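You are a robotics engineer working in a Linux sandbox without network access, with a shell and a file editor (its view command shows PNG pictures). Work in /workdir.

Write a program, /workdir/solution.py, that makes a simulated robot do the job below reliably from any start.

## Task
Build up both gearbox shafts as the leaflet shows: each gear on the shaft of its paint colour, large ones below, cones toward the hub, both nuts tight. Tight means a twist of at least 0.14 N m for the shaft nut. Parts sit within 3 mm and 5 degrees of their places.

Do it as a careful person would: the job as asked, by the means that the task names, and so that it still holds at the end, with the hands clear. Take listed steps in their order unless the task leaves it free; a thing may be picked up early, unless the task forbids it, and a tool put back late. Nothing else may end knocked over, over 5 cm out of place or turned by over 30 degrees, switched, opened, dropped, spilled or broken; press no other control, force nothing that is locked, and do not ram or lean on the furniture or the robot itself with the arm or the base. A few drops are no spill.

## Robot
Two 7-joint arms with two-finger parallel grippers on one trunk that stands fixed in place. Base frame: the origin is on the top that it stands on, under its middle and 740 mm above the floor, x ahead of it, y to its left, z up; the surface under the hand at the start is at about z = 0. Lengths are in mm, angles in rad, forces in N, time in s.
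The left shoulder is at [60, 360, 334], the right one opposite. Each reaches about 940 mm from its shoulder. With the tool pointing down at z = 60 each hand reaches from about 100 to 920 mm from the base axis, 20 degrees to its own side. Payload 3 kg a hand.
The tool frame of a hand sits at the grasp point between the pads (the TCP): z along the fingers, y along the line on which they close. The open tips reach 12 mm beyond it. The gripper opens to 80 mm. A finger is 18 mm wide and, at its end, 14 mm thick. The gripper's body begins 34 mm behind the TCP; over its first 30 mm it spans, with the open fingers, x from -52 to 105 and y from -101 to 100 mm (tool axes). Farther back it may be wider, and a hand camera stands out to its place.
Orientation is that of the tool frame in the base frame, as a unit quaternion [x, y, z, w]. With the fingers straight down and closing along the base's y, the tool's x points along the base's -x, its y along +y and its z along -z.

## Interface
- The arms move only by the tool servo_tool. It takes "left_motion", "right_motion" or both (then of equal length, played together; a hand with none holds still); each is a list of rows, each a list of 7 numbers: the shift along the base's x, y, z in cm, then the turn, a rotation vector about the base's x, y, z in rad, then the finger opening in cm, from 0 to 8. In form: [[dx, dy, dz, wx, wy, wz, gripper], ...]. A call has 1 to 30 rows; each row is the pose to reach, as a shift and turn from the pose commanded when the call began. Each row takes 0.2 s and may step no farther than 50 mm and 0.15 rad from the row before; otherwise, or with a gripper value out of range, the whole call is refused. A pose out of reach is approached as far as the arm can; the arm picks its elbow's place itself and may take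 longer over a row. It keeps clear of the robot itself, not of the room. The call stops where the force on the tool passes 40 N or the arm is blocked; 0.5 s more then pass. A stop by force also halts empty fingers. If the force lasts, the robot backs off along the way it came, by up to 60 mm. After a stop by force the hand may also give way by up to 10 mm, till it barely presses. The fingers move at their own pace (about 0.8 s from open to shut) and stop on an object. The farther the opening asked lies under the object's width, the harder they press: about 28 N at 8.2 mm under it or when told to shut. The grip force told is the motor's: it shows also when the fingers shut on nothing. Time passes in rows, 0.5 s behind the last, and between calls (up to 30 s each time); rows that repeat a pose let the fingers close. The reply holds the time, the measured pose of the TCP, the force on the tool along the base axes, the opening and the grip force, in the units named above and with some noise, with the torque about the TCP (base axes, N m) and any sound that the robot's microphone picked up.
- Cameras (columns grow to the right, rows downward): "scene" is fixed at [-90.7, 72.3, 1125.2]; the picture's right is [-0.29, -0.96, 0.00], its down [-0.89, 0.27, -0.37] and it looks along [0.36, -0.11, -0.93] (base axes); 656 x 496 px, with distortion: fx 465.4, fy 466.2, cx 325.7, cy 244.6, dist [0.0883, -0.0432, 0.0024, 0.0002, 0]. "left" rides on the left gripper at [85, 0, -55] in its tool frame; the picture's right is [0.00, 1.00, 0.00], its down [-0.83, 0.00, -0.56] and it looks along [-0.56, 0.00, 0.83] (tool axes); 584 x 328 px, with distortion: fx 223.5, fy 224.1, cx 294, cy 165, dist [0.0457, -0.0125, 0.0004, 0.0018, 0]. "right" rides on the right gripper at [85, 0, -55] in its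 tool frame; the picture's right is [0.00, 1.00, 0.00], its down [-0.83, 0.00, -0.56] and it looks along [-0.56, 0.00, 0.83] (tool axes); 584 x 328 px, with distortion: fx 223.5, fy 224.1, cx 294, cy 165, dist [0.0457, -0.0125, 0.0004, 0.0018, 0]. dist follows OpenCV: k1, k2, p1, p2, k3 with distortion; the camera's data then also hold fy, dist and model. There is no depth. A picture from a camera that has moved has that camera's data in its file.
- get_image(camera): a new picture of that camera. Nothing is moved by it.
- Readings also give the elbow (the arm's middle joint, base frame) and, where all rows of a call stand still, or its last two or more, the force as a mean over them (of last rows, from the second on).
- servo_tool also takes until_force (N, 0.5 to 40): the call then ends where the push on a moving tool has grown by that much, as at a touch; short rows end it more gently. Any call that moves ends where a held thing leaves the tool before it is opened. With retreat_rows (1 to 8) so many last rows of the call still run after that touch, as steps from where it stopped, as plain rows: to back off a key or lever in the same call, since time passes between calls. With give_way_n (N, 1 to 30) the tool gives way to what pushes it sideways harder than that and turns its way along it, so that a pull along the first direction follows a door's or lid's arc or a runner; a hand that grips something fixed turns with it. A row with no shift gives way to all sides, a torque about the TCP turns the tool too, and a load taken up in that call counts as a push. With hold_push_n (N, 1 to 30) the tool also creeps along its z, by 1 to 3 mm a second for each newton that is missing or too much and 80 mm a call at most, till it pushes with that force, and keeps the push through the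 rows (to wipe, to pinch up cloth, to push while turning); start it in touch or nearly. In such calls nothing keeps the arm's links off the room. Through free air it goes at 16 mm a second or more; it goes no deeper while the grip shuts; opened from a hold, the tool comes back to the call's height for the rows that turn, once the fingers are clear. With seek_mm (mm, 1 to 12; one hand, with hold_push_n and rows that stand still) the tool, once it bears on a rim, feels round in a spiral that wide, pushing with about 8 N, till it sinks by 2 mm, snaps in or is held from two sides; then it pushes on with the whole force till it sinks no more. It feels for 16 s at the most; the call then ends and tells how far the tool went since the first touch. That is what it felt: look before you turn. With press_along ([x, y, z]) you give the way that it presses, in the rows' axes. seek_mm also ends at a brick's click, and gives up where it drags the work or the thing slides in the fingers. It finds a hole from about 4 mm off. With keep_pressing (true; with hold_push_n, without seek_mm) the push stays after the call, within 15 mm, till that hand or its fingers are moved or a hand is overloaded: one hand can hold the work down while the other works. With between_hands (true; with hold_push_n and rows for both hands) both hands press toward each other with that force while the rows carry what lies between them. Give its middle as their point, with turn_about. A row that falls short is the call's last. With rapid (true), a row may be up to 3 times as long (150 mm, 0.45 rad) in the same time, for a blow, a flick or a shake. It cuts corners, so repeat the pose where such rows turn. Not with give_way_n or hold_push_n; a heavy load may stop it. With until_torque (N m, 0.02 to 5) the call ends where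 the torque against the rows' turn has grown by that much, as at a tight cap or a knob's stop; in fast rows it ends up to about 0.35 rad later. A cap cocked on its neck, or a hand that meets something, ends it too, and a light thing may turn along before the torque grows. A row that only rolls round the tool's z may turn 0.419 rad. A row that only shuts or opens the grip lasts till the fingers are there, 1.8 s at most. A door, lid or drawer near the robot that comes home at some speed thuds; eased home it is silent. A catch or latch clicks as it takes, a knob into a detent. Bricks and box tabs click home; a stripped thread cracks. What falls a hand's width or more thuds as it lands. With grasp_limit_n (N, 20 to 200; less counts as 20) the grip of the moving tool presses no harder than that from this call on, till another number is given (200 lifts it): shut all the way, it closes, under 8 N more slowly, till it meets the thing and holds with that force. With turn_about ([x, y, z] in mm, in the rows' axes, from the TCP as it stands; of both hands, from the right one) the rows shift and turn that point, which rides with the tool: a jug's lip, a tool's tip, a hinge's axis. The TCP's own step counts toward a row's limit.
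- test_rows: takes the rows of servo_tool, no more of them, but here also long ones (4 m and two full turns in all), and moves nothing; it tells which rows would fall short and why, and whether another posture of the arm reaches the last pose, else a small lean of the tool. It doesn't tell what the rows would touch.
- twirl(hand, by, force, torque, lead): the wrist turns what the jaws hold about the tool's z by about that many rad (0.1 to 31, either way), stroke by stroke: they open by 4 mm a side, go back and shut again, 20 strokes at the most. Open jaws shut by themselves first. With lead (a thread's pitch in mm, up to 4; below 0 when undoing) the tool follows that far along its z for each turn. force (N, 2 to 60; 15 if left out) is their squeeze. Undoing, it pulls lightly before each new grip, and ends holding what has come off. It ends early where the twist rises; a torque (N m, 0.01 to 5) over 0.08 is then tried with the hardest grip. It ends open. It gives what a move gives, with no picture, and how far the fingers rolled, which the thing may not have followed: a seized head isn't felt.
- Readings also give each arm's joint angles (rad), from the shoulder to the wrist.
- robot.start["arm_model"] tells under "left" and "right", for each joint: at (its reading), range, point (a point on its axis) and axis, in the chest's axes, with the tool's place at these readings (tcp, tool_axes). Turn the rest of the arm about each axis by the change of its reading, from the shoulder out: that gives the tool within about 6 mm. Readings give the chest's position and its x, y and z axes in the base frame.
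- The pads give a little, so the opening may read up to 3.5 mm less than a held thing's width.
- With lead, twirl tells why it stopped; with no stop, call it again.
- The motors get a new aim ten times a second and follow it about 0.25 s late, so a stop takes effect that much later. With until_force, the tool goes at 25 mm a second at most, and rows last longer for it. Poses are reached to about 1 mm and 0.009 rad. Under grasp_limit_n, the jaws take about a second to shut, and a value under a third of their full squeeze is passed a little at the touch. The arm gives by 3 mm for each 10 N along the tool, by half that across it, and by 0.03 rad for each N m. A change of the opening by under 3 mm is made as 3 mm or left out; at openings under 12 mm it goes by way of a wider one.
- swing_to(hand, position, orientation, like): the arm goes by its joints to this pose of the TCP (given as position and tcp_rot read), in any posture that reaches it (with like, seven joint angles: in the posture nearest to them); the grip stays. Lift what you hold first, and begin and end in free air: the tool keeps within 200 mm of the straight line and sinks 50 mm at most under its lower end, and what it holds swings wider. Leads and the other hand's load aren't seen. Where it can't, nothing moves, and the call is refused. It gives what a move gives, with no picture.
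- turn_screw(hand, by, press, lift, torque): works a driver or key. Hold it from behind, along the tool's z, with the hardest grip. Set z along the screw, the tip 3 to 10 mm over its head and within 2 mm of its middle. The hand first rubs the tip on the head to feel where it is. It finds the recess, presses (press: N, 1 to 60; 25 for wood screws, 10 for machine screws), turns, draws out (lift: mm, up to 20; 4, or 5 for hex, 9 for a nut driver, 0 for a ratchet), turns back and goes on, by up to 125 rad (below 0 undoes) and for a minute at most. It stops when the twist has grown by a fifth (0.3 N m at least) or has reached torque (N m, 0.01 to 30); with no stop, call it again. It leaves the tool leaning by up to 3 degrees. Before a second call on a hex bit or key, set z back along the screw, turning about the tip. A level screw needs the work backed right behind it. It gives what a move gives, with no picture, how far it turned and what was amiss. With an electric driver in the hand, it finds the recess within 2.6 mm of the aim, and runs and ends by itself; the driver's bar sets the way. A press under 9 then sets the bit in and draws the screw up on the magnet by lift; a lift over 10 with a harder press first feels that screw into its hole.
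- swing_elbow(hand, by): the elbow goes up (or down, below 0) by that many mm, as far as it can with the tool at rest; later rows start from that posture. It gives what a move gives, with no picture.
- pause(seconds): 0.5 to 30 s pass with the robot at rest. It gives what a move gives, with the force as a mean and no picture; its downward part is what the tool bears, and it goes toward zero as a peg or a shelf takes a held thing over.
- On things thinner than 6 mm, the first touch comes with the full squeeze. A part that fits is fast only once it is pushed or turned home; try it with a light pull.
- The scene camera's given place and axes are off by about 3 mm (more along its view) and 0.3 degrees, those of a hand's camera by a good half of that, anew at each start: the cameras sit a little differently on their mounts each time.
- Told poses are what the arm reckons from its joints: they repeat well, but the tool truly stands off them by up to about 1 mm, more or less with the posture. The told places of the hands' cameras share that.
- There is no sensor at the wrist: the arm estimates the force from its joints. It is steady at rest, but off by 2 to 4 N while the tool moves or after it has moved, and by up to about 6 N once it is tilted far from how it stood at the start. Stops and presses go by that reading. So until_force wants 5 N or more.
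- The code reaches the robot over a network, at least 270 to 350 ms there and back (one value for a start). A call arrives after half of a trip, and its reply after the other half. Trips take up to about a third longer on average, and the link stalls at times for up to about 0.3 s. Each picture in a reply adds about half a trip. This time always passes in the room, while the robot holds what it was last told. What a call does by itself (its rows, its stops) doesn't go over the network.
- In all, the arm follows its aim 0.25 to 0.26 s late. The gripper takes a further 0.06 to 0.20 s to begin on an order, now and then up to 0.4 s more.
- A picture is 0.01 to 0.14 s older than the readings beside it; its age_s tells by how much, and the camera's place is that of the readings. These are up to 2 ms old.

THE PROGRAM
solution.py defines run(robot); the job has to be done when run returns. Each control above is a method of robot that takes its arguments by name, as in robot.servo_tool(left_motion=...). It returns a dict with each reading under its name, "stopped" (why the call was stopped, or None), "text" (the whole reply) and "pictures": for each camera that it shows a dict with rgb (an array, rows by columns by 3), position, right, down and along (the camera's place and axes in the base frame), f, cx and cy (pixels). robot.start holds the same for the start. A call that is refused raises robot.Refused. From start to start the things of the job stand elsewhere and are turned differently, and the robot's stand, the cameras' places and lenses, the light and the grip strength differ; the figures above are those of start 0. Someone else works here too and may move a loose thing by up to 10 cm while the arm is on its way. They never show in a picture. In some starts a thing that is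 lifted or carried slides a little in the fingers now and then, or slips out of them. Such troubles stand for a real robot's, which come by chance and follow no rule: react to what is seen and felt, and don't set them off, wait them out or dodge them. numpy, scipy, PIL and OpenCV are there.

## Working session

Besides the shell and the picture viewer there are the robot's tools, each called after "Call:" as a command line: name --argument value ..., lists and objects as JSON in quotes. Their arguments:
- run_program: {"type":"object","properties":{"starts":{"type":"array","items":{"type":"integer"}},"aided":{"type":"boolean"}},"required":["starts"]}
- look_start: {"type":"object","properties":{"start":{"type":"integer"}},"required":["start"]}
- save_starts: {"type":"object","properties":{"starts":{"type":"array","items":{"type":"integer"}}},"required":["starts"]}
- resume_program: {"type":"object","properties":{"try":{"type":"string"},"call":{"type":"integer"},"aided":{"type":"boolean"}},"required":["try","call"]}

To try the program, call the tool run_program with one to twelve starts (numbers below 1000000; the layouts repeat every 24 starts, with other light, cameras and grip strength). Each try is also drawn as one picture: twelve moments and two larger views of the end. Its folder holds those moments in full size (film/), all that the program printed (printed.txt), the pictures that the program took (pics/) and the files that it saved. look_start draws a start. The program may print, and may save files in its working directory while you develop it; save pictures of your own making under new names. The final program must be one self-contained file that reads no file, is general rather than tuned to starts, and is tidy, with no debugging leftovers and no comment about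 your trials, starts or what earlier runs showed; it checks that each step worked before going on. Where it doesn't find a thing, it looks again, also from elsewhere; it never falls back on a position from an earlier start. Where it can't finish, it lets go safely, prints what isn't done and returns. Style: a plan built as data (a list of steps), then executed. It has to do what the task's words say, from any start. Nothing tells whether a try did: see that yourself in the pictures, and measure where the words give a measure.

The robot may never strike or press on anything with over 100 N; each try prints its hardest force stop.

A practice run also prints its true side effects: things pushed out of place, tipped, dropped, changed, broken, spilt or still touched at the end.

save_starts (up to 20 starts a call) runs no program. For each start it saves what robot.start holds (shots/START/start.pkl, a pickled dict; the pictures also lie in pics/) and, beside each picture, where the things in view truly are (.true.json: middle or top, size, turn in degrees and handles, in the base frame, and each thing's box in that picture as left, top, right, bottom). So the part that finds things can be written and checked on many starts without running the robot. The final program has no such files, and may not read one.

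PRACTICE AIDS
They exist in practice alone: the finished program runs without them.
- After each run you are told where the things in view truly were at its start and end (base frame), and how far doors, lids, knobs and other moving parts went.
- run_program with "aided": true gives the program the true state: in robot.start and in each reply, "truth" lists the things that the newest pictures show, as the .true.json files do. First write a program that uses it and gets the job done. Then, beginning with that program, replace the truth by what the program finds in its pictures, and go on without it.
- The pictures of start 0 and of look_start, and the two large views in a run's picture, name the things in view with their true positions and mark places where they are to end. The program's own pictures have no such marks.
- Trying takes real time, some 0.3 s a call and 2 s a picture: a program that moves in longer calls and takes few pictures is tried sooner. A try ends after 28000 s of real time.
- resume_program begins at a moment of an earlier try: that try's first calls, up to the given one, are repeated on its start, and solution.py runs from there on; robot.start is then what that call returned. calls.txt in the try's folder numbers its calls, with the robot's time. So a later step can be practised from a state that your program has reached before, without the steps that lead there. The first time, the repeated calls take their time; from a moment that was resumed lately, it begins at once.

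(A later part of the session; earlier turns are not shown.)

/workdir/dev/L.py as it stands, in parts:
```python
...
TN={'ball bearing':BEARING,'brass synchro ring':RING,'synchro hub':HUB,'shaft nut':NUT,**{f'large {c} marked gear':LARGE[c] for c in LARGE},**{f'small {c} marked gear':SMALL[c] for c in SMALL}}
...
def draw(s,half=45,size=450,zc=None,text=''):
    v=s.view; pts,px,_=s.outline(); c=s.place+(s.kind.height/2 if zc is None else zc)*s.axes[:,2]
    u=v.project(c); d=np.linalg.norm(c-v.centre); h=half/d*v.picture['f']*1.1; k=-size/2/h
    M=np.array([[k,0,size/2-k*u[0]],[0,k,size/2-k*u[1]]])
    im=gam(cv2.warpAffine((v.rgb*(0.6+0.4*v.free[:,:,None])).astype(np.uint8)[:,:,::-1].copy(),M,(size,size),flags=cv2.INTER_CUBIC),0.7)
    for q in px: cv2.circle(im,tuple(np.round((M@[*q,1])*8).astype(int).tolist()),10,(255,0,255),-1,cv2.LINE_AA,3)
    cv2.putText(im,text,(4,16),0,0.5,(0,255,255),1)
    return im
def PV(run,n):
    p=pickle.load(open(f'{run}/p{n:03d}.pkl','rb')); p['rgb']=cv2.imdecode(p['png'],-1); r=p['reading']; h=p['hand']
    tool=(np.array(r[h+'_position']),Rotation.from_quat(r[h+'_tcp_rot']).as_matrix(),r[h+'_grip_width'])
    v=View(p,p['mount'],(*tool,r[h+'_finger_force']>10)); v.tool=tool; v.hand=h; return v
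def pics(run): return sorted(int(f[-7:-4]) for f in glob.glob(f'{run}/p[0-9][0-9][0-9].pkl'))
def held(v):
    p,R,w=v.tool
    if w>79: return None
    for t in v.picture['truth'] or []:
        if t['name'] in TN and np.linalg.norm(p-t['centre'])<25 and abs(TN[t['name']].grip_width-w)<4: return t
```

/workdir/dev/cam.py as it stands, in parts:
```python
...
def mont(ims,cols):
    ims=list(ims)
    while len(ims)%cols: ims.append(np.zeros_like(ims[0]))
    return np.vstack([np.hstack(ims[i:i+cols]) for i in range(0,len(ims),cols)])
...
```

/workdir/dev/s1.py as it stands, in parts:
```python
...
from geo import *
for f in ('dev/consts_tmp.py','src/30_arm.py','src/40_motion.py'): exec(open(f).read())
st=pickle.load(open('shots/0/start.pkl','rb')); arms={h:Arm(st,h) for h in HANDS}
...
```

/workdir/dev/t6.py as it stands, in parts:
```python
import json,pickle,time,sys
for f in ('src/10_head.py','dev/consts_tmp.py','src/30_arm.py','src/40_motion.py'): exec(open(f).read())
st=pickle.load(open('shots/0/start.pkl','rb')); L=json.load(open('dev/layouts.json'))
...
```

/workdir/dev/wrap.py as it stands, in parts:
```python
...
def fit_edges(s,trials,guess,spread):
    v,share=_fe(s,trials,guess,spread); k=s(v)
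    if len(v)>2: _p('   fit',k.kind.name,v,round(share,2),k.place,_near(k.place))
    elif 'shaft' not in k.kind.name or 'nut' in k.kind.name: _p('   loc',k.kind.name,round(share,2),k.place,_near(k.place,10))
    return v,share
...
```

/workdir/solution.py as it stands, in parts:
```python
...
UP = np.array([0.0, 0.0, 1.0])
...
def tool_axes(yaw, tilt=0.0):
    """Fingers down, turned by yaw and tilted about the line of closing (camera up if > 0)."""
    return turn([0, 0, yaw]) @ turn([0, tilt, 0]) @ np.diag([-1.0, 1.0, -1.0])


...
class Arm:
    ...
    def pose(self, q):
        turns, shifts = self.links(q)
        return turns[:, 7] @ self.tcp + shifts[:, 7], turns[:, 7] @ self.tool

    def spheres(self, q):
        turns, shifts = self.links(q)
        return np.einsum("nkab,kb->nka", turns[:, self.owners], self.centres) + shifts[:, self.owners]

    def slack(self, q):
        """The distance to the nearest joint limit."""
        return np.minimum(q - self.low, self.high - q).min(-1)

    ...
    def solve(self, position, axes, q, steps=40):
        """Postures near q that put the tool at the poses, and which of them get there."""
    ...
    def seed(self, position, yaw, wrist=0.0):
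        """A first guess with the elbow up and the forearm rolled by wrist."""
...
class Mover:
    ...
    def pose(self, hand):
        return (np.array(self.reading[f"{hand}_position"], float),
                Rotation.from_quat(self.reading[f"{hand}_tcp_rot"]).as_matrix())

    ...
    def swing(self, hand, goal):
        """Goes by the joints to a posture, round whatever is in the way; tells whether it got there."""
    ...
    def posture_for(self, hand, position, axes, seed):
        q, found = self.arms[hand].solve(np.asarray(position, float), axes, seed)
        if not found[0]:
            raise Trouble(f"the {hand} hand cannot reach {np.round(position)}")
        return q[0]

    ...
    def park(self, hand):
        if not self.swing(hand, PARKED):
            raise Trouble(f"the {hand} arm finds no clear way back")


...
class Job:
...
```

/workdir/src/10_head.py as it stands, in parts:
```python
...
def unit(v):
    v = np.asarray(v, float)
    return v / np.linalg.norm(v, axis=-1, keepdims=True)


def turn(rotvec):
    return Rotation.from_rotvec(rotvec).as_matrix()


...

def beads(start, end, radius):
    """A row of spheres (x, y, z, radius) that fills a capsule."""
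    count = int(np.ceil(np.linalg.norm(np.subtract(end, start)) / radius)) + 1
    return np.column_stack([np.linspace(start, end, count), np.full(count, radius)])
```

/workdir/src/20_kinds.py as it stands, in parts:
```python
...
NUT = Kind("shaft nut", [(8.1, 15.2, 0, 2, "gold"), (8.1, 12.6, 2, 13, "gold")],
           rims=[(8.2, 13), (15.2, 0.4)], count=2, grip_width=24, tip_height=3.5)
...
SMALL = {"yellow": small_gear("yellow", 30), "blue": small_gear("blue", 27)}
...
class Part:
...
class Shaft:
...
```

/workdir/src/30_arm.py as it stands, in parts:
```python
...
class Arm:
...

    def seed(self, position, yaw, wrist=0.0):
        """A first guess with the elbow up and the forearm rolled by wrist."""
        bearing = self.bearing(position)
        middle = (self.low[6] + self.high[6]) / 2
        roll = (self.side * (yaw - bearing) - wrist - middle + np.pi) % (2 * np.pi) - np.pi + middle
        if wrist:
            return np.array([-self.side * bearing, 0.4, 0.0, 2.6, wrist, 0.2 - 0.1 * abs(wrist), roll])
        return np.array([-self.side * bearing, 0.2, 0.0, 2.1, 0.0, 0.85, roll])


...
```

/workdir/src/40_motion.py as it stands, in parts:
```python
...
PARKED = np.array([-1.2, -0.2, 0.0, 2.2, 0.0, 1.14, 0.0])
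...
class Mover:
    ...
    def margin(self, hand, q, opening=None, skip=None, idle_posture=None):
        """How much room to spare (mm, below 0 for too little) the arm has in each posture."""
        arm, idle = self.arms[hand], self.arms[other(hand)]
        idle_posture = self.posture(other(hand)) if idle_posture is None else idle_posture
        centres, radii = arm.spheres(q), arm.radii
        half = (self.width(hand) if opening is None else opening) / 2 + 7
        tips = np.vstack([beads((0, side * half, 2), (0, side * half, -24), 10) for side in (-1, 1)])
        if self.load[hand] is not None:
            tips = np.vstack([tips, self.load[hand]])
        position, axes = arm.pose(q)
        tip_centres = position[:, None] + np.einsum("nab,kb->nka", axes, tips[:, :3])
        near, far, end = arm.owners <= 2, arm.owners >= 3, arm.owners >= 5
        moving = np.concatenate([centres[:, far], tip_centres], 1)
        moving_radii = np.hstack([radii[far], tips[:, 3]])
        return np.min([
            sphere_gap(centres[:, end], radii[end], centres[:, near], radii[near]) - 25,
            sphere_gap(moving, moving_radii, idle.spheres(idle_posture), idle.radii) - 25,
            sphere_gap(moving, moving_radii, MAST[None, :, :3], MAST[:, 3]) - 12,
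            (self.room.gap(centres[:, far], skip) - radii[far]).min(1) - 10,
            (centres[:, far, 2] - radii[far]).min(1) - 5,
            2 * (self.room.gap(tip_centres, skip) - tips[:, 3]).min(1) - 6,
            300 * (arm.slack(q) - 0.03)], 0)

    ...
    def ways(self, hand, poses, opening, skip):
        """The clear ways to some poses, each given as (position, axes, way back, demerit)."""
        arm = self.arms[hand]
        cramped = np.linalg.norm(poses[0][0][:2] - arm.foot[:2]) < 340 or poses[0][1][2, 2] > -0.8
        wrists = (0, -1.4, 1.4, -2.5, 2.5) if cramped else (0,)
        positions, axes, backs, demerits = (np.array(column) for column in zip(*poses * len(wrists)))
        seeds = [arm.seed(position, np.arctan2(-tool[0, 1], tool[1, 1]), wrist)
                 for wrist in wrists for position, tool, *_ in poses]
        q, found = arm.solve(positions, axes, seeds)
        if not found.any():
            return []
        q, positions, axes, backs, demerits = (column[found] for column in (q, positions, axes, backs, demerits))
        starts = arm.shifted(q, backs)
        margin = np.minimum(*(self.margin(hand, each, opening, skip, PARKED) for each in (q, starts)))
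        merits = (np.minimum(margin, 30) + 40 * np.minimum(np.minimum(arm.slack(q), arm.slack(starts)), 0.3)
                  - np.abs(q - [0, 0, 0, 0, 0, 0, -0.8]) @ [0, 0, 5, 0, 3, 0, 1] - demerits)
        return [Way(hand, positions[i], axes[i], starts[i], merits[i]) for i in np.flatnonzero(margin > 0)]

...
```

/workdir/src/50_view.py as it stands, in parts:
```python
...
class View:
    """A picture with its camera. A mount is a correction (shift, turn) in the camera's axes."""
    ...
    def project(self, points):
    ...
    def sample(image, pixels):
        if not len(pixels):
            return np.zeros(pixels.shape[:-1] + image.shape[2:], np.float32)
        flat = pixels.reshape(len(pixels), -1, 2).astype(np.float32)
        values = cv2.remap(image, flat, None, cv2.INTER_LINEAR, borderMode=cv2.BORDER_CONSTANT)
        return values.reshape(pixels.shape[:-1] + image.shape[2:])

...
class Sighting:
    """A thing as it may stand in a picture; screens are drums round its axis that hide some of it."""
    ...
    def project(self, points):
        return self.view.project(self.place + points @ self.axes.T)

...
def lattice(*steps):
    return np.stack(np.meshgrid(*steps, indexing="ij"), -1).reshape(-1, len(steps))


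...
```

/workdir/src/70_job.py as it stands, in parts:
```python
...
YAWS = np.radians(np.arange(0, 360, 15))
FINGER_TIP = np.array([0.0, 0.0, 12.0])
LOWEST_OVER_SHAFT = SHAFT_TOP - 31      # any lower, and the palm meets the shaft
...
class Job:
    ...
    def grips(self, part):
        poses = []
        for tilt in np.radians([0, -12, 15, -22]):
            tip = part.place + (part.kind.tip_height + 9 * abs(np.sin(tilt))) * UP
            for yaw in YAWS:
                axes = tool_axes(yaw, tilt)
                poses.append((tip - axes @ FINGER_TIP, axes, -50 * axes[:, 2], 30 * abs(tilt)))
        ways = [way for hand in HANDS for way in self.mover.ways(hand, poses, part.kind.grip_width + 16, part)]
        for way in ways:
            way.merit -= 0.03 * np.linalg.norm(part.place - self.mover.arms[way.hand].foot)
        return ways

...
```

```bash
cd /workdir; cut -c1-260 runs/030_start74/printed.txt | head -20; cat runs/0*/printed.txt | grep '^r[12][0-9]0 yaw' | cut -c1-150 | head -24
```

```text
stage True
[235, -328] 0 0 (6, np.int64(7), np.int64(0)) None [ 1.32  0.82 -0.    1.51 -0.    0.81  1.32] | left hand would fall short: row 1 (row 1: the arm would meet the robot's body; short by 30.0 mm and 0.175 rad; no clear posture reaches the last pose from here; it
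[235, -328] -45 0 (8, np.int64(6), np.int64(2)) None [ 1.32  0.82 -0.    1.51 -0.    0.81  0.54] | left hand would fall short: row 1 (row 1: the arm would meet the other arm; short by 17.0 mm and 0.035 rad; no clear posture reaches the last pose from here; it 
[235, -328] -90 0 (8, np.int64(6), np.int64(2)) None [ 1.32  0.82 -0.    1.51 -0.    0.81 -0.25] | left hand would fall short: row 1 (row 1: the arm would meet the robot's body; short by 39.0 mm and 0.07 rad; no clear posture reaches the last pose from here; i
[235, -328] -135 0 (8, np.int64(6), np.int64(2)) None [ 1.32  0.82 -0.    1.51 -0.    0.81 -1.03] | left hand would fall short: row 1 (row 1: the arm would meet the other arm; short by 18.0 mm and 0.105 rad; no clear posture reaches the last pose from here; it
[235, -328] 180 0 (8, np.int64(6), np.int64(2)) None [ 1.32  0.82 -0.    1.51 -0.    0.81 -1.82] | left hand would fall short: row 1 (row 1: the arm would meet the other arm; short by 17.0 mm and 0.157 rad; no clear posture reaches the last pose from here; it 
[235, -328] 135 0 (8, np.int64(6), np.int64(2)) None [ 1.32  0.82 -0.    1.51 -0.    0.81 -2.61] | left hand would fall short: row 1 (row 1: the arm would meet the other arm; short by 18.0 mm and 0.227 rad; no clear posture reaches the last pose from here; it 
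[235, -328] 180 20 (-69, np.int64(6), np.int64(2)) None [ 1.5   0.8  -0.12  1.58 -0.38  0.74 -1.44] | left hand would fall short: row 1 (row 1: the arm would meet the other arm; short by 119.0 mm and 1.03 rad; no clear posture reaches the last pose from here; 
[235, -328] 0 -20 (-69, np.int64(6), np.int64(2)) None [ 1.5   0.8  -0.12  1.58 -0.38  0.74  1.7 ] | left hand would fall short: row 1 (row 1: the arm would meet the other arm; short by 101.0 mm and 0.559 rad; no clear posture reaches the last pose from here)
[235, -328] -135 20 (-43, np.int64(6), np.int64(2)) None [ 1.45  0.99 -0.06  1.18 -0.25  1.19 -0.83] | left hand would fall short: row 1 (row 1: the arm would meet the other arm; short by 125.0 mm and 0.681 rad; no clear posture reaches the last pose from here
[235, -328] -90 20 (-12, np.int64(6), np.int64(2)) None [ 1.36  1.22 -0.02  0.73 -0.06  1.53 -0.21] | left hand would fall short: row 1 (row 1: the arm would meet the other arm; short by 109.0 mm and 0.262 rad; no clear posture reaches the last pose from here)
stage True
[189, -353] 0 0 (-45, np.int64(7), np.int64(0)) None [ 1.39  0.87 -0.    1.43 -0.    0.85  1.39] | left hand would fall short: row 1 (row 1: the arm would meet the other arm; short by 119.0 mm and 0.593 rad; no clear posture reaches the last pose from here)
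[189, -353] -45 0 (-35, np.int64(6), np.int64(2)) None [ 1.39  0.87 -0.    1.43 -0.    0.85  0.61] | left hand would fall short: row 1 (row 1: the arm would meet the other arm; short by 122.0 mm and 0.209 rad; no clear posture reaches the last pose from here)
[189, -353] -90 0 (-42, np.int64(7), np.int64(0)) None [ 1.39  0.87 -0.    1.43 -0.    0.85 -0.18] | left hand would fall short: row 1 (row 1: the arm would meet the other arm; short by 124.0 mm and 0.175 rad; no clear posture reaches the last pose from here)
[189, -353] -135 0 (-35, np.int64(6), np.int64(2)) None [ 1.39  0.87 -0.    1.43 -0.    0.85 -0.96] | left hand would fall short: row 1 (row 1: the arm would meet the other arm; short by 124.0 mm and 0.576 rad; no clear posture reaches the last pose from here)
[189, -353] 180 0 (-35, np.int64(6), np.int64(2)) None [ 1.39  0.87 -0.    1.43 -0.    0.85 -1.75] | left hand would fall short: row 1 (row 1: the arm would meet the other arm; short by 121.0 mm and 0.942 rad; no clear posture reaches the last pose from here)
[189, -353] 135 0 (-35, np.int64(6), np.int64(2)) None [ 1.39  0.87 -0.    1.43 -0.    0.85 -2.54] | left hand would fall short: row 1 (row 1: the arm would meet the other arm; short by 117.0 mm and 1.292 rad; no clear posture reaches the last pose from here)
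[189, -353] 180 20 (-52, np.int64(6), np.int64(2)) None [ 1.56  0.86 -0.11  1.47 -0.36  0.82 -1.4 ] | left hand would fall short: row 1 (row 1: the arm would meet the other arm; short by 179.0 mm and 1.344 rad; no clear posture reaches the last pose from here)
[189, -353] 0 -20 (-72, np.int64(7), np.int64(0)) None [ 1.58  0.86 -0.14  1.47 -0.34  0.81  1.73] | left hand would fall short: row 1 (row 1: the arm would meet the other arm; short by 145.0 mm and 0.698 rad; no clear posture reaches the last pose from here)
r200 yaw3.1 q [-0.6   0.19  0.81  2.81  2.54 -0.24  0.79] dq [-0.02  0.    0.02  0.   -0.01 -0.    0.01] dp [-0.2 -0.1  0.4] dt 4.5 None []
r200 yaw2.2 q [-0.6   0.19  0.81  2.81  2.54 -0.24  1.73] dq [ 0.04 -0.   -0.05 -0.01  0.05  0.   -0.07] dp [0.  0.2 0. ] dt 3.5 None []
r200 yaw1.6 q [ 0.6   0.19 -0.81  2.81 -2.54 -0.24  0.78] dq [ 0.06  0.   -0.08  0.01  0.06  0.   -0.08] dp [0.2 0.4 0.3] dt 8.3 None []
r200 yaw0.8 q [-0.6   0.19  0.81  2.81  2.54 -0.24 -3.15] dq [-0.06  0.01  0.08  0.01 -0.07 -0.    0.08] dp [ 0.1 -0.  -0.1] dt 8.2 None []
r200 yaw0.0 REFUSED [-0.6   0.19  0.81  2.81  2.54 -0.24 -2.35] it found no way there; nothing moved
r160 yaw3.1 q [-0.75  0.11  1.    2.93  2.57 -0.17  0.81] dq [ 0.12 -0.01 -0.18 -0.02  0.13  0.   -0.18] dp [-0.2  0.4  0. ] dt 7.0 None []
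r160 yaw2.2 REFUSED [-0.74  0.11  0.99  2.93  2.58 -0.17  1.74] it found no way there; nothing moved
r160 yaw1.6 REFUSED [ 0.76  0.11 -1.01  2.94 -2.57 -0.17  0.75] it found no way there; nothing moved
r160 yaw0.8 q [-0.76  0.11  1.01  2.94  2.56 -0.17 -3.12] dq [-0.1   0.01  0.12  0.02 -0.08  0.    0.11] dp [ 0.3 -0.  -0.3] dt 8.3 None []
r160 yaw0.0 REFUSED [-0.76  0.11  1.01  2.94  2.56 -0.17 -2.32] it found no way there; nothing moved
r140 yaw3.1 REFUSED [-0.94  0.08  1.22  2.99  2.6  -0.14  0.81] it found no way there; nothing moved
r140 yaw2.2 REFUSED [-0.94  0.08  1.21  2.99  2.61 -0.14  1.74] it found no way there; nothing moved
r140 yaw1.6 REFUSED [ 0.96  0.08 -1.25  2.99 -2.59 -0.14  0.75] it found no way there; nothing moved
r140 yaw0.8 REFUSED [ 0.98  0.08 -1.26  3.   -2.58 -0.14  1.5 ] it found no way there; nothing moved
r140 yaw0.0 REFUSED [-0.96  0.08  1.25  2.99  2.59 -0.14 -2.31] it found no way there; nothing moved
```

```bash
cd /workdir; cat > dev/x1.py <<'E'

def run(robot):
    np.set_printoptions(precision=2,suppress=True,linewidth=170)
    job=Job(robot); m=job.mover; job.room.leaflet=np.array([650.,-100,0])
    m.park('left'); arm=m.arms['right']
    def gaps(q):
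        c=arm.spheres(q[None])[0]; end,near=arm.owners>=5,arm.owners<=2
        d=np.linalg.norm(c[end][:,None]-c[near][None],axis=-1)-arm.radii[end][:,None]-arm.radii[near]
        i,j=np.unravel_index(d.argmin(),d.shape); return round(d.min()),int(arm.owners[end][i]),int(arm.owners[near][j])
    for b in (0,50,-45):
      for tilt in (30,45,55,65):
        for tw in ((0,30,-30) if b==0 and tilt>40 else (0,)):
          yaw=np.radians(b+tw); axes=tool_axes(yaw,np.radians(tilt)); out=np.array([np.cos(np.radians(b)),np.sin(np.radians(b)),0])
          stage=arm.foot+300*out+100*UP; q0=m.posture_for('right',stage,axes,arm.seed(stage,yaw))
          if not m.swing('right',q0): print('no stage'); continue
          res=[]
          for d in (220,190,160,140,120,105):
            p=arm.foot+d*out+2*UP-axes@[-9,0,12]
            q,ok=arm.solve(p,axes,q0); p0,a0=m.pose('right'); row=[*((p-p0)/10).tolist(),0,0,0,6.3]
            t=robot.test_rows(right_motion=[row])['text']
            res.append((d,gaps(q[0]) if ok[0] else None,round(float(arm.slack(q[0])),2),'ok' if 'short' not in t else t[t.find('(row 1:')+8:].split(' mm')[0].replace('the arm would meet ','')))
            if 'short' in t: break
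          print(b,tilt,tw,*res[-2:])
E
cat src/*.py dev/x1.py > solution.py
```

```text
(no output)
```

Call:
run_program --starts '[74]' --aided true

```text
start 74: the program crashed; ended at 45 s after 66 calls; force stops 1, the hardest at 234 N; side effects: none; picture: runs/031_start74/film.png
truly, at the start (base frame, mm): ball bearing middle [288.0, 110.0, 7.0], turned 113.0 degrees; large yellow marked gear middle [474.0, 184.0, 14.0], turned 81.0 degrees; synchro hub middle [495.0, 51.0, 11.0], turned 92.0 degrees; brass synchro ring middle [174.0, 272.0, 4.0], turned -149.0 degrees; small yellow marked gear middle [498.0, -157.0, 14.0], turned 26.0 degrees; ball bearing middle [217.0, -191.0, 7.0], turned 18.0 degrees; large blue marked gear middle [189.0, -353.0, 14.0], turned 121.0 degrees; brass synchro ring middle [188.0, -32.0, 4.0], turned 53.0 degrees; synchro hub middle [304.0, -339.0, 11.0], turned -159.0 degrees; brass synchro ring middle [174.0, -499.0, 4.0], turned 105.0 degrees; small blue marked gear middle [612.0, 221.0, 14.0], turned -93.0 degrees; shaft nut middle [336.0, 383.0, 7.0], turned 37.0 degrees; shaft nut middle [430.0, -276.0, 7.0], turned -70.0 degrees; leaflet middle [696.0, -101.0, 133.0], turned -89.0 degrees
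truly, at the end (base frame, mm): ball bearing middle [288.0, 110.0, 7.0], turned 113.0 degrees; large yellow marked gear middle [474.0, 184.0, 14.0], turned 81.0 degrees; synchro hub middle [495.0, 51.0, 11.0], turned 92.0 degrees; small yellow marked gear middle [498.0, -157.0, 14.0], turned 26.0 degrees; ball bearing middle [217.0, -191.0, 7.0], turned 18.0 degrees; large blue marked gear middle [189.0, -353.0, 14.0], turned 121.0 degrees; brass synchro ring middle [188.0, -32.0, 4.0], turned 53.0 degrees; synchro hub middle [304.0, -339.0, 11.0], turned -159.0 degrees; brass synchro ring middle [174.0, -499.0, 4.0], turned 105.0 degrees; small blue marked gear middle [612.0, 221.0, 14.0], turned -93.0 degrees; shaft nut middle [430.0, -276.0, 7.0], turned -70.0 degrees; camshaft bearing cap middle [280.0, 875.0, 9.0], turned -90.0 degrees; camshaft bearing cap middle [280.0, 935.0, 9.0], turned -90.0 degrees; camshaft middle [420.0, 849.0, 36.0], turned -90.0 degrees; leaflet middle [696.0, -101.0, 133.0], turned -89.0 degrees
0 30 0 (190, (53, 7, 0), 0.07, 'ok') (160, None, 0.02, 'joint 4 at its end (1 is at the shoulder); short by 9.0')
0 45 0 (140, (33, 7, 0), 0.12, 'ok') (120, (13, 7, 0), 0.06, "the robot's body; short by 14.0")
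0 45 30 (140, (35, 7, 0), 0.1, 'ok') (120, (15, 7, 0), 0.05, "the robot's body; short by 15.0")
0 45 -30 (140, (35, 7, 0), 0.1, 'ok') (120, (15, 7, 0), 0.05, "the robot's body; short by 17.0")
0 55 0 (120, (33, 7, 0), 0.19, 'ok') (105, (18, 7, 0), 0.15, "the robot's body; short by 8.0")
0 55 30 (120, (33, 7, 0), 0.17, 'ok') (105, (18, 7, 0), 0.14, "the robot's body; short by 13.0")
0 55 -30 (120, (33, 7, 0), 0.17, 'ok') (105, (18, 7, 0), 0.14, "the robot's body; short by 12.0")
0 65 0 (120, (53, 7, 0), 0.32, 'ok') (105, (38, 7, 0), 0.28, 'ok')
0 65 30 (120, (50, 7, 0), 0.3, 'ok') (105, (35, 7, 0), 0.26, 'ok')
0 65 -30 (120, (50, 7, 0), 0.3, 'ok') (105, (35, 7, 0), 0.26, 'ok')
Traceback (most recent call last):
  File "solution.py", line 1244, in run
    if not m.swing('right',q0): print('no stage'); continue
           ~~~~~~~^^^^^^^^^^^^
  File "solution.py", line 461, in swing
    if not self.try_swing(hand, q):
           ~~~~~~~~~~~~~~^^^^^^^^^
  File "solution.py", line 480, in try_swing
    raise Trouble(f"the {hand} arm was stopped: {self.reading['stopped']}")
<run_path>.Trouble: the right arm was stopped: stopped (right hand): the force on the tool passed its limit at 234 N (the readings are from after the stop); the commanded pose is now the measured one
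```

```bash
cd /workdir; cut -c1-260 runs/031_start74/printed.txt
```

```text
0 30 0 (190, (53, 7, 0), 0.07, 'ok') (160, None, 0.02, 'joint 4 at its end (1 is at the shoulder); short by 9.0')
0 45 0 (140, (33, 7, 0), 0.12, 'ok') (120, (13, 7, 0), 0.06, "the robot's body; short by 14.0")
0 45 30 (140, (35, 7, 0), 0.1, 'ok') (120, (15, 7, 0), 0.05, "the robot's body; short by 15.0")
0 45 -30 (140, (35, 7, 0), 0.1, 'ok') (120, (15, 7, 0), 0.05, "the robot's body; short by 17.0")
0 55 0 (120, (33, 7, 0), 0.19, 'ok') (105, (18, 7, 0), 0.15, "the robot's body; short by 8.0")
0 55 30 (120, (33, 7, 0), 0.17, 'ok') (105, (18, 7, 0), 0.14, "the robot's body; short by 13.0")
0 55 -30 (120, (33, 7, 0), 0.17, 'ok') (105, (18, 7, 0), 0.14, "the robot's body; short by 12.0")
0 65 0 (120, (53, 7, 0), 0.32, 'ok') (105, (38, 7, 0), 0.28, 'ok')
0 65 30 (120, (50, 7, 0), 0.3, 'ok') (105, (35, 7, 0), 0.26, 'ok')
0 65 -30 (120, (50, 7, 0), 0.3, 'ok') (105, (35, 7, 0), 0.26, 'ok')
Traceback (most recent call last):
  File "solution.py", line 1244, in run
    if not m.swing('right',q0): print('no stage'); continue
           ~~~~~~~^^^^^^^^^^^^
  File "solution.py", line 461, in swing
    if not self.try_swing(hand, q):
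           ~~~~~~~~~~~~~~^^^^^^^^^
  File "solution.py", line 480, in try_swing
    raise Trouble(f"the {hand} arm was stopped: {self.reading['stopped']}")
<run_path>.Trouble: the right arm was stopped: stopped (right hand): the force on the tool passed its limit at 234 N (the readings are from after the stop); the commanded pose is now the measured one
```

```bash
cd /workdir; python - <<'E'
import json,glob,pickle
L=json.load(open('dev/layouts.json'))
print({t['name'] for T in L.values() for t in T})
print([t for t in L['2'] if 'leaflet' in t['name']])
t=json.load(open('shots/2/pics/000_scene.true.json')); print(type(t), str(t)[-900:])
print(sorted({int(f.split('start')[1].split('/')[0])%24 for f in glob.glob('runs/*/survey_left_0.pkl')+glob.glob('runs/*/s024.pkl')}))
E
ls dev
```

```text
{'brass synchro ring', 'small blue marked gear', 'synchro hub', 'small yellow marked gear', 'large blue marked gear', 'large yellow marked gear', 'ball bearing', 'leaflet', 'shaft nut'}
[{'name': 'leaflet', 'centre': [696.0, -101.0, 133.0], 'size': [420.0, 193.0, 265.0], 'yaw': -89.0, 'tilt': 0, 'foot_top_z': [0.0, 265.0], 'box': [164, 57, 323, 264]}]
<class 'dict'> ': 0, 'foot_top_z': [0.0, 8.0], 'box': [422, 273, 446, 292]}, {'name': 'synchro hub', 'centre': [304.0, -339.0, 11.0], 'size': [60.0, 60.0, 22.0], 'yaw': -159.0, 'tilt': 0, 'foot_top_z': [0.0, 22.0], 'box': [417, 173, 442, 194]}, {'name': 'small blue marked gear', 'centre': [612.0, 221.0, 14.0], 'size': [54.0, 54.0, 27.0], 'yaw': -93.0, 'tilt': 0, 'foot_top_z': [0.0, 27.0], 'box': [187, 280, 215, 305]}, {'name': 'shaft nut', 'centre': [336.0, 383.0, 7.0], 'size': [31.0, 31.0, 13.0], 'yaw': 37.0, 'tilt': 0, 'foot_top_z': [0.0, 13.0], 'box': [267, 413, 285, 433]}, {'name': 'shaft nut', 'centre': [430.0, -276.0, 7.0], 'size':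 [31.0, 31.0, 13.0], 'yaw': -70.0, 'tilt': 0, 'foot_top_z': [0.0, 13.0], 'box': [369, 180, 380, 191]}, {'name': 'leaflet', 'centre': [696.0, -101.0, 133.0], 'size': [420.0, 193.0, 265.0], 'yaw': -89.0, 'tilt': 0, 'foot_top_z': [0.0, 265.0], 'box': [164, 57, 323, 264]}]}
[1, 2, 3, 5, 7]
L.py
a.png
all.png
b.png
base.py
c1.py
cam.py
consts_tmp.py
e1.py
e10.py
e11.py
e12.py
e13.py
e14.py
e2.py
e3.py
e4.py
e5.py
e6.py
e7.py
e7b.py
e8.py
e9.py
f1.py
f2.py
f3.py
g1.py
g2.py
g3.py
geo.py
h1.py
kin.py
layouts.json
leaf.py
leaf0.png
leaf1.png
leaf2.png
leaf3.png
leaf4.png
leaf5.png
leaf6.png
leaf7.png
leaf8.png
leaf9.png
lib1.py
m0.png
m1.png
mk.sh
mont.py
ortho.py
s1.py
t1.py
t2.py
t3.py
t4.py
t5.py
t6.py
tab.py
v.py
v2.py
w1.py
w2.py
w3.py
wrap.py
x1.py
```

```bash
cd /workdir; cat > dev/mkrooms.py <<'E'
from L import *
L=json.load(open('dev/layouts.json')); R={}
for s in range(24):
    st=pickle.load(open(f'shots/{s}/start.pkl','rb')); v=View(st['pictures']['scene'])
    # scan plate middle along y for x in (310,360): yellow foot at +70, blue at -70
    best=None
    for x in range(260,420,10):
        for y in range(-200,200,10):
            c=[]
            for dy in (70,-70):
                a=np.linspace(0,6.28,24); P=np.column_stack([x+22*np.cos(a),y+dy+22*np.sin(a),np.full(24,32)])
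                c.append(v.sample(v.rgb,v.project(P)).mean(0))
            sc=min((c[0][0]+c[0][1])/2/(c[0][2]+5),c[1][2]/((c[1][0]+c[1][1])/2+5))
            if best is None or sc>best[0]: best=(sc,x,y)
    lf=[t for t in L[str(s)] if t['name']=='leaflet']
    yaw=np.radians(lf[0]['yaw']+90); c=np.array(lf[0]['centre'][:2])-96*np.array([np.cos(yaw),np.sin(yaw)])
    R[s]=dict(plate=best[1:],leaflet=[*c,yaw]); print(s,np.round(best,2),np.round(R[s]['leaflet'],2),len(L[str(s)]))
json.dump(R,open('dev/rooms.json','w'))
print(pickle.load(open('runs/028_start74/s024.pkl','rb'))['leaflet'])
E
python dev/mkrooms.py
```

```text
0 [  1.8 360.   10. ] [581.06 -23.35   0.03] 15
1 [  1.97 360.   -60.  ] [ 546.13 -103.02    0.05] 14
2 [  1.77 350.   -80.  ] [ 600.01 -102.68    0.02] 15
3 [  1.91 360.     0.  ] [577.23 -42.3   -0.07] 15
4 [  1.99 310.    60.  ] [543.06  27.35  -0.03] 15
5 [  1.77 360.   -40.  ] [591.13  -2.98  -0.05] 15
6 [  2.19 300.    80.  ] [552.06  31.65   0.03] 15
7 [  2.06 360.   110.  ] [609.01 158.32   0.02] 15
8 [  2.06 350.   140.  ] [585.01 110.32   0.02] 15
9 [  1.92 350.   -10.  ] [592.01 -29.32  -0.02] 15
10 [  1.95 350.    90.  ] [596.06 136.65   0.03] 14
11 [  2.05 360.    10.  ] [564.37 -71.63  -0.09] 15
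12 [  1.83 350.   -90.  ] [ 597.13 -105.98   -0.05] 15
13 [  1.91 360.   -90.  ] [598.06 -84.35   0.03] 15
14 [  1.88 350.   130.  ] [602.  92.   0.] 15
15 [  2.05 350.   -90.  ] [ 572.13 -111.98   -0.05] 15
16 [  1.93 360.   110.  ] [598.06 101.65   0.03] 15
17 [   1.71  350.   -150.  ] [583.23 -91.7    0.07] 14
18 [  1.88 350.   -10.  ] [598.13 -57.98  -0.05] 15
19 [  1.87 300.   160.  ] [489.06 163.35  -0.03] 14
20 [  1.93 350.    90.  ] [588.53 183.97   0.1 ] 15
21 [  1.9 360.  -80. ] [587.13 -28.02   0.05] 15
22 [  1.12 410.    30.  ] [ 488.13 -141.98   -0.05] 14
23 [  2.16 360.   -40.  ] [596.13  29.02  -0.05] 15
[ 602.   -104.      0.02]
```

```bash
cd /workdir; python - <<'E'
def sub(f,a,b,n=1):
    s=open(f).read(); assert a in s,(f,a); open(f,'w').write(s.replace(a,b,n))
M='src/40_motion.py'; J='src/70_job.py'; A='src/30_arm.py'
sub(M,'radii[near]) - 25,','radii[near]) - 32,')
sub(M,'idle.radii) - 25,','idle.radii) - 40,')
sub(M,'''        cramped = np.linalg.norm(poses[0][0][:2] - arm.foot[:2]) < 340 or poses[0][1][2, 2] > -0.8
        wrists = (0, -1.4, 1.4, -2.5, 2.5) if cramped else (0,)
        positions, axes, backs, demerits = (np.array(column) for column in zip(*poses * len(wrists)))
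        seeds = [arm.seed(position, np.arctan2(-tool[0, 1], tool[1, 1]), wrist)
                 for wrist in wrists for position, tool, *_ in poses]
        q, found = arm.solve(positions, axes, seeds)
''','''        positions, axes, backs, demerits = (np.array(column) for column in zip(*poses))
        q, found = arm.solve(positions, axes, [arm.seed(position, yaw_of(tool)) for position, tool, *_ in poses])
        found &= (np.abs(q[:, 4]) < 1.6) & (q[:, 5] > 0.4 * np.abs(q[:, 4]) - 0.1)
''')
sub(M,'[0, 0, 5, 0, 3, 0, 1]','[0, 0, 5, 0, 6, 0, 1]')
sub(A,'''    def seed(self, position, yaw, wrist=0.0):
        """A first guess with the elbow up and the forearm rolled by wrist."""''','''    def seed(self, position, yaw):
        """A first guess with the elbow up."""''')
sub(A,'(yaw - bearing) - wrist - middle','(yaw - bearing) - middle')
sub(A,'''        if wrist:
            return np.array([-self.side * bearing, 0.4, 0.0, 2.6, wrist, 0.2 - 0.1 * abs(wrist), roll])
''','')
sub('src/10_head.py','def beads(','''def yaw_of(axes):
    return np.arctan2(-axes[0, 1], axes[1, 1])


def beads(''')
sub(J,'''        for tilt in np.radians([0, -12, 15, -22]):
            tip = part.place + (part.kind.tip_height + 9 * abs(np.sin(tilt))) * UP
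            for yaw in YAWS:
                axes = tool_axes(yaw, tilt)
                poses.append((tip - axes @ FINGER_TIP, axes, -50 * axes[:, 2], 30 * abs(tilt)))
''','''        for tilt in GRIP_TILTS:
            side = 1 if tilt >= 0 else -1
            for yaw in YAWS:
                axes = tool_axes(yaw, tilt)
                corner = (part.place + part.kind.tip_height * UP
                          + 9 * side * np.cos(2 * tilt) ** 3 * np.cross(axes[:, 1], UP))
                poses.append((corner - axes @ (LOWER_EDGE * [side, 1, 1]), axes,
                              55 * unit(UP - axes[:, 2]), 25 * abs(tilt)))
''')
sub(J,'FINGER_TIP = np.array([0.0, 0.0, 12.0])','''GRIP_TILTS = np.radians([0, -15, 15, 30, 45, 57, 66])
LOWER_EDGE = np.array([-9.0, 0.0, 12.0])     # of the finger tips, when the tool is tilted''')
E
cat > dev/w1.py <<'E'
from L import *
st=pickle.load(open('shots/0/start.pkl','rb')); L=json.load(open('dev/layouts.json')); R=json.load(open('dev/rooms.json')); R['22']['plate']=[305,-130]
def room(s):
    job=Job(NS(start=st)); x,y=R[s]['plate']; x=360 if x>330 else 310
    job.room.shafts={'yellow':Shaft('yellow',np.array([x,y+70.,0])),'blue':Shaft('blue',np.array([x,y-70.,0]))}
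    job.room.leaflet=np.array(R[s]['leaflet'])
    for t in L[s]:
        if t['name'] in TN: job.room.loose.append(Part(TN[t['name']],np.array([*t['centre'][:2],0.])))
    return job
if __name__=='__main__':
  import collections; C=collections.Counter()
  for s in L:
    job=room(s)
    for p in job.room.loose:
        W=job.grips(p); w=max(W,key=lambda w:w.merit,default=None)
        tilt=w and round(np.degrees(np.arccos(min(1,-w.axes[2,2])))); C[tilt]+=1
        if len(W)<12 or tilt>40 or ('large' in p.kind.name and tilt): print(s,p.kind.name,p.place[:2],len(W),*([w.hand,round(w.merit),tilt,w.start,job.mover.margin(w.hand,w.start[None],60,p,PARKED)] if w else []))
  print(C)
E
time python dev/w1.py
```

```text
0 large yellow gear [381. 264.] 179 left 24 15 [0.29 0.08 0.   2.74 0.01 0.57 0.01] [56.44]
0 small yellow gear [ 239. -451.] 44 right 14 45 [-0.48  0.13 -0.01  2.74  0.03  1.05  0.01] [79.86]
0 synchro ring [ 142. -260.] 12 right -12 57 [ 1.08  0.22  0.18  2.82 -0.33  1.1   0.02] [35.19]
0 small blue gear [155. 248.] 28 left 4 57 [ 0.68  0.2  -0.13  2.78  0.28  1.16  0.02] [55.87]
1 bearing [258. 352.] 29 left 4 45 [-0.17  0.09 -0.2   2.88  0.63  0.94  0.08] [38.04]
1 large blue gear [ 213. -197.] 92 left 17 15 [ 1.3   0.44  0.    2.32  0.    0.11 -0.01] [32.48]
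1 synchro hub [ 235. -328.] 32 right 8 45 [ 0.08  0.1  -0.08  2.83  0.23  0.99  0.04] [54.04]
2 synchro ring [174. 272.] 31 left 0 57 [ 0.61  0.26 -0.03  2.74  0.06  1.14  0.  ] [55.37]
2 large blue gear [ 189. -353.] 6 right -8 57 [ 0.04  0.19 -0.01  2.79  0.02  1.16  0.  ] [43.75]
2 synchro ring [ 174. -499.] 28 right 11 45 [-0.86  0.14  0.02  2.8  -0.05  0.98 -0.01] [62.33]
3 large blue gear [ 372. -468.] 103 right 24 15 [-0.32  0.07 -0.    2.75 -0.03  0.57 -0.03] [75.97]
3 synchro ring [ 172. -448.] 22 right 0 57 [-0.7   0.25 -0.03  2.74  0.06  1.14  0.  ] [52.11]
4 large yellow gear [324. 401.] 86 left 19 30 [-0.17  0.07 -0.01  2.75  0.06  0.84  0.03] [77.95]
4 small blue gear [103. 222.] 16 left 8 57 [ 1.2   0.21 -0.05  2.75  0.1   1.17  0.01] [34.9]
5 large yellow gear [158.  63.] 102 right 22 15 [1.34 0.28 0.   2.41 0.01 0.7  0.02] [47.63]
5 shaft nut [280.  24.] 8 left 9 0 [ 0.99  0.18 -0.    2.72  0.    0.22  0.99] [28.39]
6 bearing [184. 286.] 8 left -15 57 [ 0.37  0.23 -0.12  2.77  0.26  1.13  0.  ] [12.]
6 synchro ring [166. 507.] 23 left 8 45 [-1.08  0.12 -0.12  2.84  0.35  0.96  0.05] [51.53]
6 shaft nut [265. 343.] 40 left 7 45 [ 0.19  0.16  0.06  2.74 -0.24  1.01 -0.05] [31.98]
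7 large yellow gear [161. 509.] 30 left 12 45 [-0.99  0.09 -0.01  2.8   0.04  1.03  0.01] [61.66]
8 bearing [261. 388.] 37 left 15 45 [-0.17  0.17 -0.02  2.73  0.07  1.02  0.02] [71.23]
8 small blue gear [149. 517.] 31 left 13 45 [-1.05  0.09  0.    2.8  -0.    1.03 -0.  ] [62.37]
8 synchro ring [95.  0.] 3 left -25 66 [1.12 0.62 0.   2.1  0.55 1.5  0.23] [42.93]
9 bearing [ 126. -242.] 14 right 0 57 [ 1.06  0.23 -0.    2.76  0.01  1.13  0.  ] [47.55]
9 synchro ring [ 266. -325.] 61 right 13 45 [ 0.19  0.19  0.01  2.71 -0.05  1.02 -0.01] [69.08]
10 large yellow gear [377. 306.] 142 left 21 15 [0.13 0.04 0.01 2.79 0.22 0.54 0.19] [48.37]
11 synchro ring [224. 291.] 29 left 9 45 [ 0.48  0.13  0.07  2.82 -0.21  0.97 -0.03] [53.31]
12 synchro hub [260. 353.] 52 left 15 45 [ 0.03  0.15 -0.    2.74  0.02  1.03  0.  ] [75.83]
12 synchro ring [ 163. -515.] 34 right 12 45 [-1.    0.15 -0.01  2.78  0.03  0.99  0.01] [68.57]
14 large yellow gear [247. 489.] 45 left 14 30 [-0.56 -0.02  0.04  2.88 -0.19  0.79 -0.08] [37.54]
14 synchro ring [189. 297.] 12 left -13 57 [ 0.25  0.24 -0.16  2.79  0.36  1.12 -0.01] [19.5]
14 synchro hub [ 244. -263.] 80 right 14 45 [ 0.56  0.16  0.04  2.72 -0.16  1.03 -0.04] [72.13]
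15 synchro hub [ 161. -258.] 19 right 3 57 [ 0.95  0.22  0.11  2.77 -0.25  1.14 -0.01] [48.06]
17 synchro ring [ 202. -348.] 11 right -14 57 [-0.15  0.23 -0.22  2.82  0.44  1.11 -0.02] [41.03]
19 synchro ring [167. 278.] 1 left -26 57 [ 0.88  0.22  0.26  2.85 -0.46  1.1   0.04] [22.76]
19 small blue gear [256. 438.] 41 left 15 45 [-0.35  0.15  0.01  2.71 -0.06  1.06 -0.02] [67.41]
20 synchro ring [180. 355.] 11 left -11 66 [ 0.02  0.36 -0.01  2.69  0.02  1.24 -0.  ] [50.98]
21 large blue gear [175.  56.] 117 right 22 15 [ 1.3   0.27 -0.    2.42 -0.    0.7  -0.  ] [54.35]
21 synchro ring [ 182. -420.] 15 right -1 57 [-0.4   0.24  0.04  2.76 -0.09  1.12  0.  ] [47.21]
22 small yellow gear [ 213. -405.] 26 right 11 57 [-0.28  0.23  0.    2.7  -0.01  1.2  -0.  ] [72.97]
22 bearing [ 166. -543.] 40 right 14 45 [-0.98  0.18  0.03  2.71 -0.14  1.03 -0.04] [70.72]
23 synchro ring [211. 340.] 30 left -1 57 [ 0.01  0.26 -0.08  2.73  0.19  1.14  0.  ] [61.77]
Counter({0: 224, 15: 48, 30: 26, 45: 16, 57: 15, 66: 2})
real	1m10.673s
user	1m5.994s
sys	0m4.086s
```

```bash
cd /workdir; cat > dev/h2.py <<'E'
from L import *
ims=[]
for s,n in ((75,305),(76,313),(77,302),(77,317),(78,307),(78,327),(79,355)):
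    run=f'runs/028_start{s}'; v=PV(run,n); t=held(v); p,R,w=v.tool; k=NUT
    foot=p+R@[0,0,12]-(k.tip_height+9*np.hypot(*R[:2,2]))*UP
    ims.append(draw(Sighting(v,k,foot),k.radius+6,400,text=f'{s} {foot.round(1)} {t["centre"]} {w}'))
v=PV('runs/028_start77',308); ims.append(draw(Sighting(v,NUT,np.array([360.3,30.2,123])),26,400,text='77 on shaft, true 130'))
cv2.imwrite('dev/a.png',mont(ims,4))
E
python dev/h2.py
```

```text
(no output)
```

View /workdir/dev/a.png

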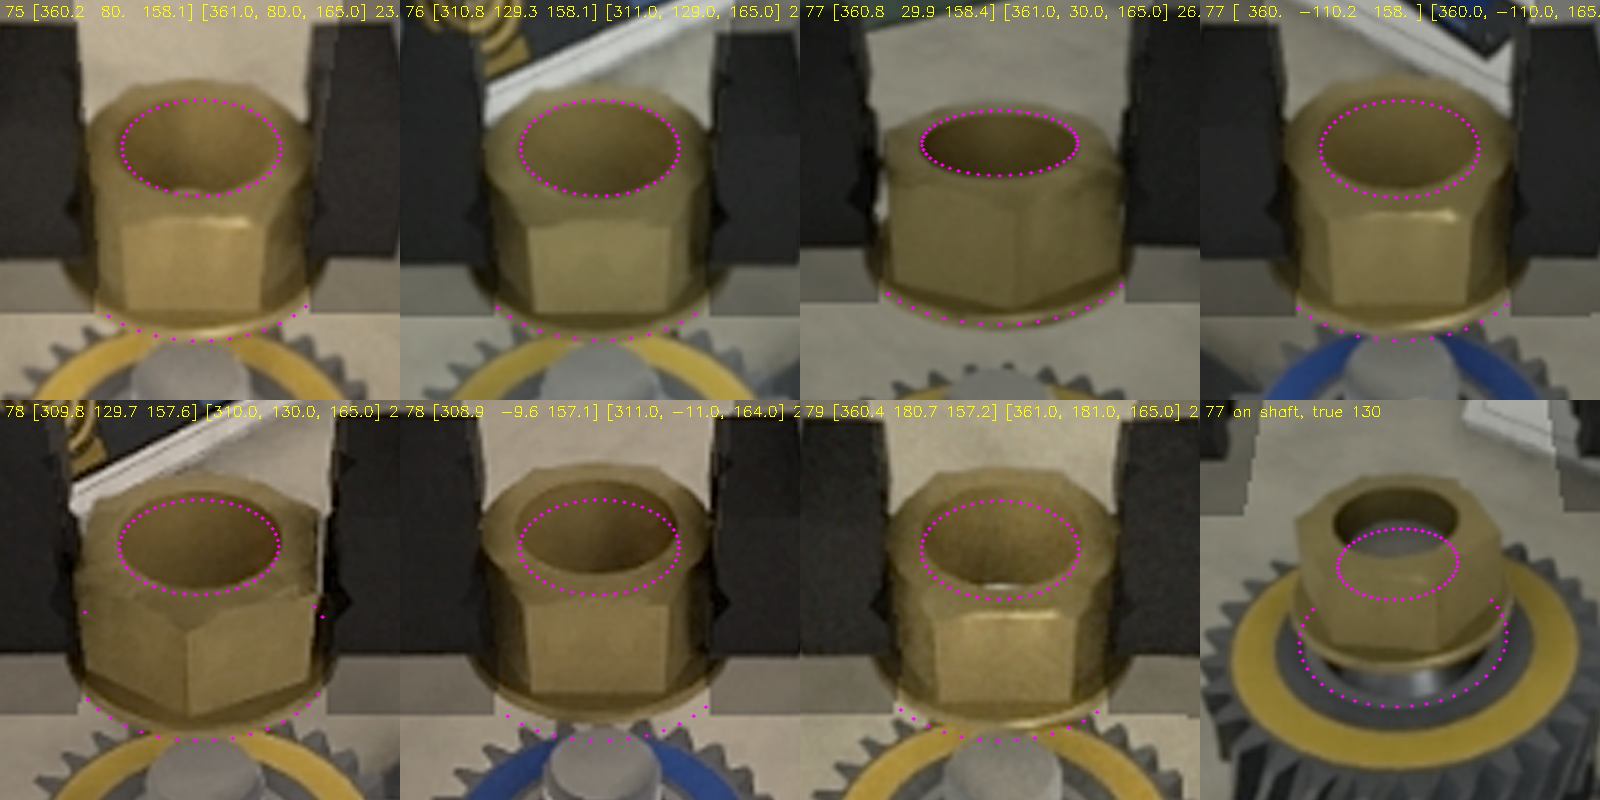

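```bash
cd /workdir; cat > dev/h3.py <<'E'
from L import *
SMALL['yellow'].rims=[(18.9,27.5),(25.2,27.5),(11.3,26.5)]; SMALL['blue'].rims=[(15.9,27.5),(22.2,27.5),(11.3,26.5)]
NUT.rims=[(8.2,13.2),(15.4,0.6)]
for run in sorted(glob.glob(sys.argv[1])):
  for n in pics(run):
    v=PV(run,n); t=held(v)
    if not t or v.tool[0][2]<150: continue
    k=TN[t['name']]; p,R,w=v.tool; foot=p+R@[0,0,12]-(k.tip_height+9*np.hypot(*R[:2,2]))*UP
    A=np.column_stack([np.cross(R[:,1],UP),R[:,1],UP]); pivot=(k.tip_height+k.height)/2*UP
    def S(x):
        T=A@turn([x[3],x[4],0]); return Sighting(v,k,foot+A@(x[:3]+pivot)-T@pivot,T)
    a,sa=fit_edges(S,np.zeros((1,5)),np.zeros(5),np.array([0.4,0.3,0.4,0.003,0.005]))
    b,sb=fit_edges(S,lattice(np.arange(-6,6.1),[0],np.arange(-12,3.1,0.75),[0],np.arange(-0.3,0.31,0.075)),np.zeros(5),np.array([1.5,0.3,2,0.005,0.04]))
    e=lambda x:((S(x).place+k.height/2*S(x).axes[:,2]-t['centre'])@A).round(1)
    if sb>sa+0.05 or sa<0.65 or abs(e(a)).max()>1.3 or abs(e(b)).max()>1.5: print(run[-2:],n,k.name[-9:],'nom',e(0*a),'a',e(a),round(sa,2),'b',e(b),round(sb,2),b[4].round(2),t['tilt'])
E
python dev/h3.py 'runs/028_*'
```

```text
74 143 llow gear nom [-0.5  0.8 -1. ] a [-1.5  0.5 -0. ] 0.89 b [-1.6  0.5  0.1] 0.89 -0.01 0
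75 141 blue gear nom [3.8 0.7 0.4] a [3.5 0.9 0.5] 0.29 b [-0.7  0.1  0.7] 0.81 0.01 0
75 202 nchro hub nom [-1.4 -0.7  0.1] a [-1.8 -0.2  1. ] 0.82 b [-1.8 -0.2  1. ] 0.81 -0.01 0
75 216 nchro hub nom [-1.3 -0.1 -0.1] a [-1.1 -0.1 -0.5] 0.53 b [-2.2  0.   1.4] 0.8 -0.01 0
75 257 chro ring nom [-0.4  0.1 -0.1] a [-0.5  0.5  0.2] 0.65 b [-0.9  0.5  0.5] 0.69 0.01 0
75 305 shaft nut nom [-0.5  0.7 -0.4] a [-0.6  1.3 -0.3] 0.89 b [-1.5  0.4  2. ] 0.57 -0.1 0
76 313 shaft nut nom [-0.4  0.1 -0.4] a [-0.7  0.4 -0.4] 0.82 b [ 2.3  0.3 -2.2] 0.76 -0.03 0
77 136 llow gear nom [ 1.1 -0.4  0.6] a [ 1.2 -0.4  0.7] 0.25 b [-0.  -0.3  0.4] 0.86 0.24 14
78 209 nchro hub nom [-0.2 -0.   0.2] a [-1.6 -0.1  0.9] 0.74 b [-1.8 -0.2  1.1] 0.77 -0.01 0
78 225 nchro hub nom [-0.6 -1.3  0.3] a [-1.4 -1.   1.1] 0.82 b [-1.5 -1.   1.1] 0.83 -0.0 0
78 260 chro ring nom [-0.7 -0.5 -0.3] a [-1.  -0.4  0.2] 0.72 b [-1.7 -0.5  0.5] 0.71 0.01 0
78 327 shaft nut nom [-2.3 -1.  -0.4] a [-2.5 -1.2 -0.6] 0.28 b [-1.1 -0.7  0.9] 0.94 -0.01 0
78 330 shaft nut nom [-1.6 -0.5 -0.7] a [-0.7 -0.6  0.7] 0.7 b [-1.  -0.6  0.9] 0.97 0.01 1
79 132 llow gear nom [0.4 0.1 0.9] a [0.3 0.9 1.1] 0.41 b [-0.8 -0.2  0.3] 0.8 0.0 0
```

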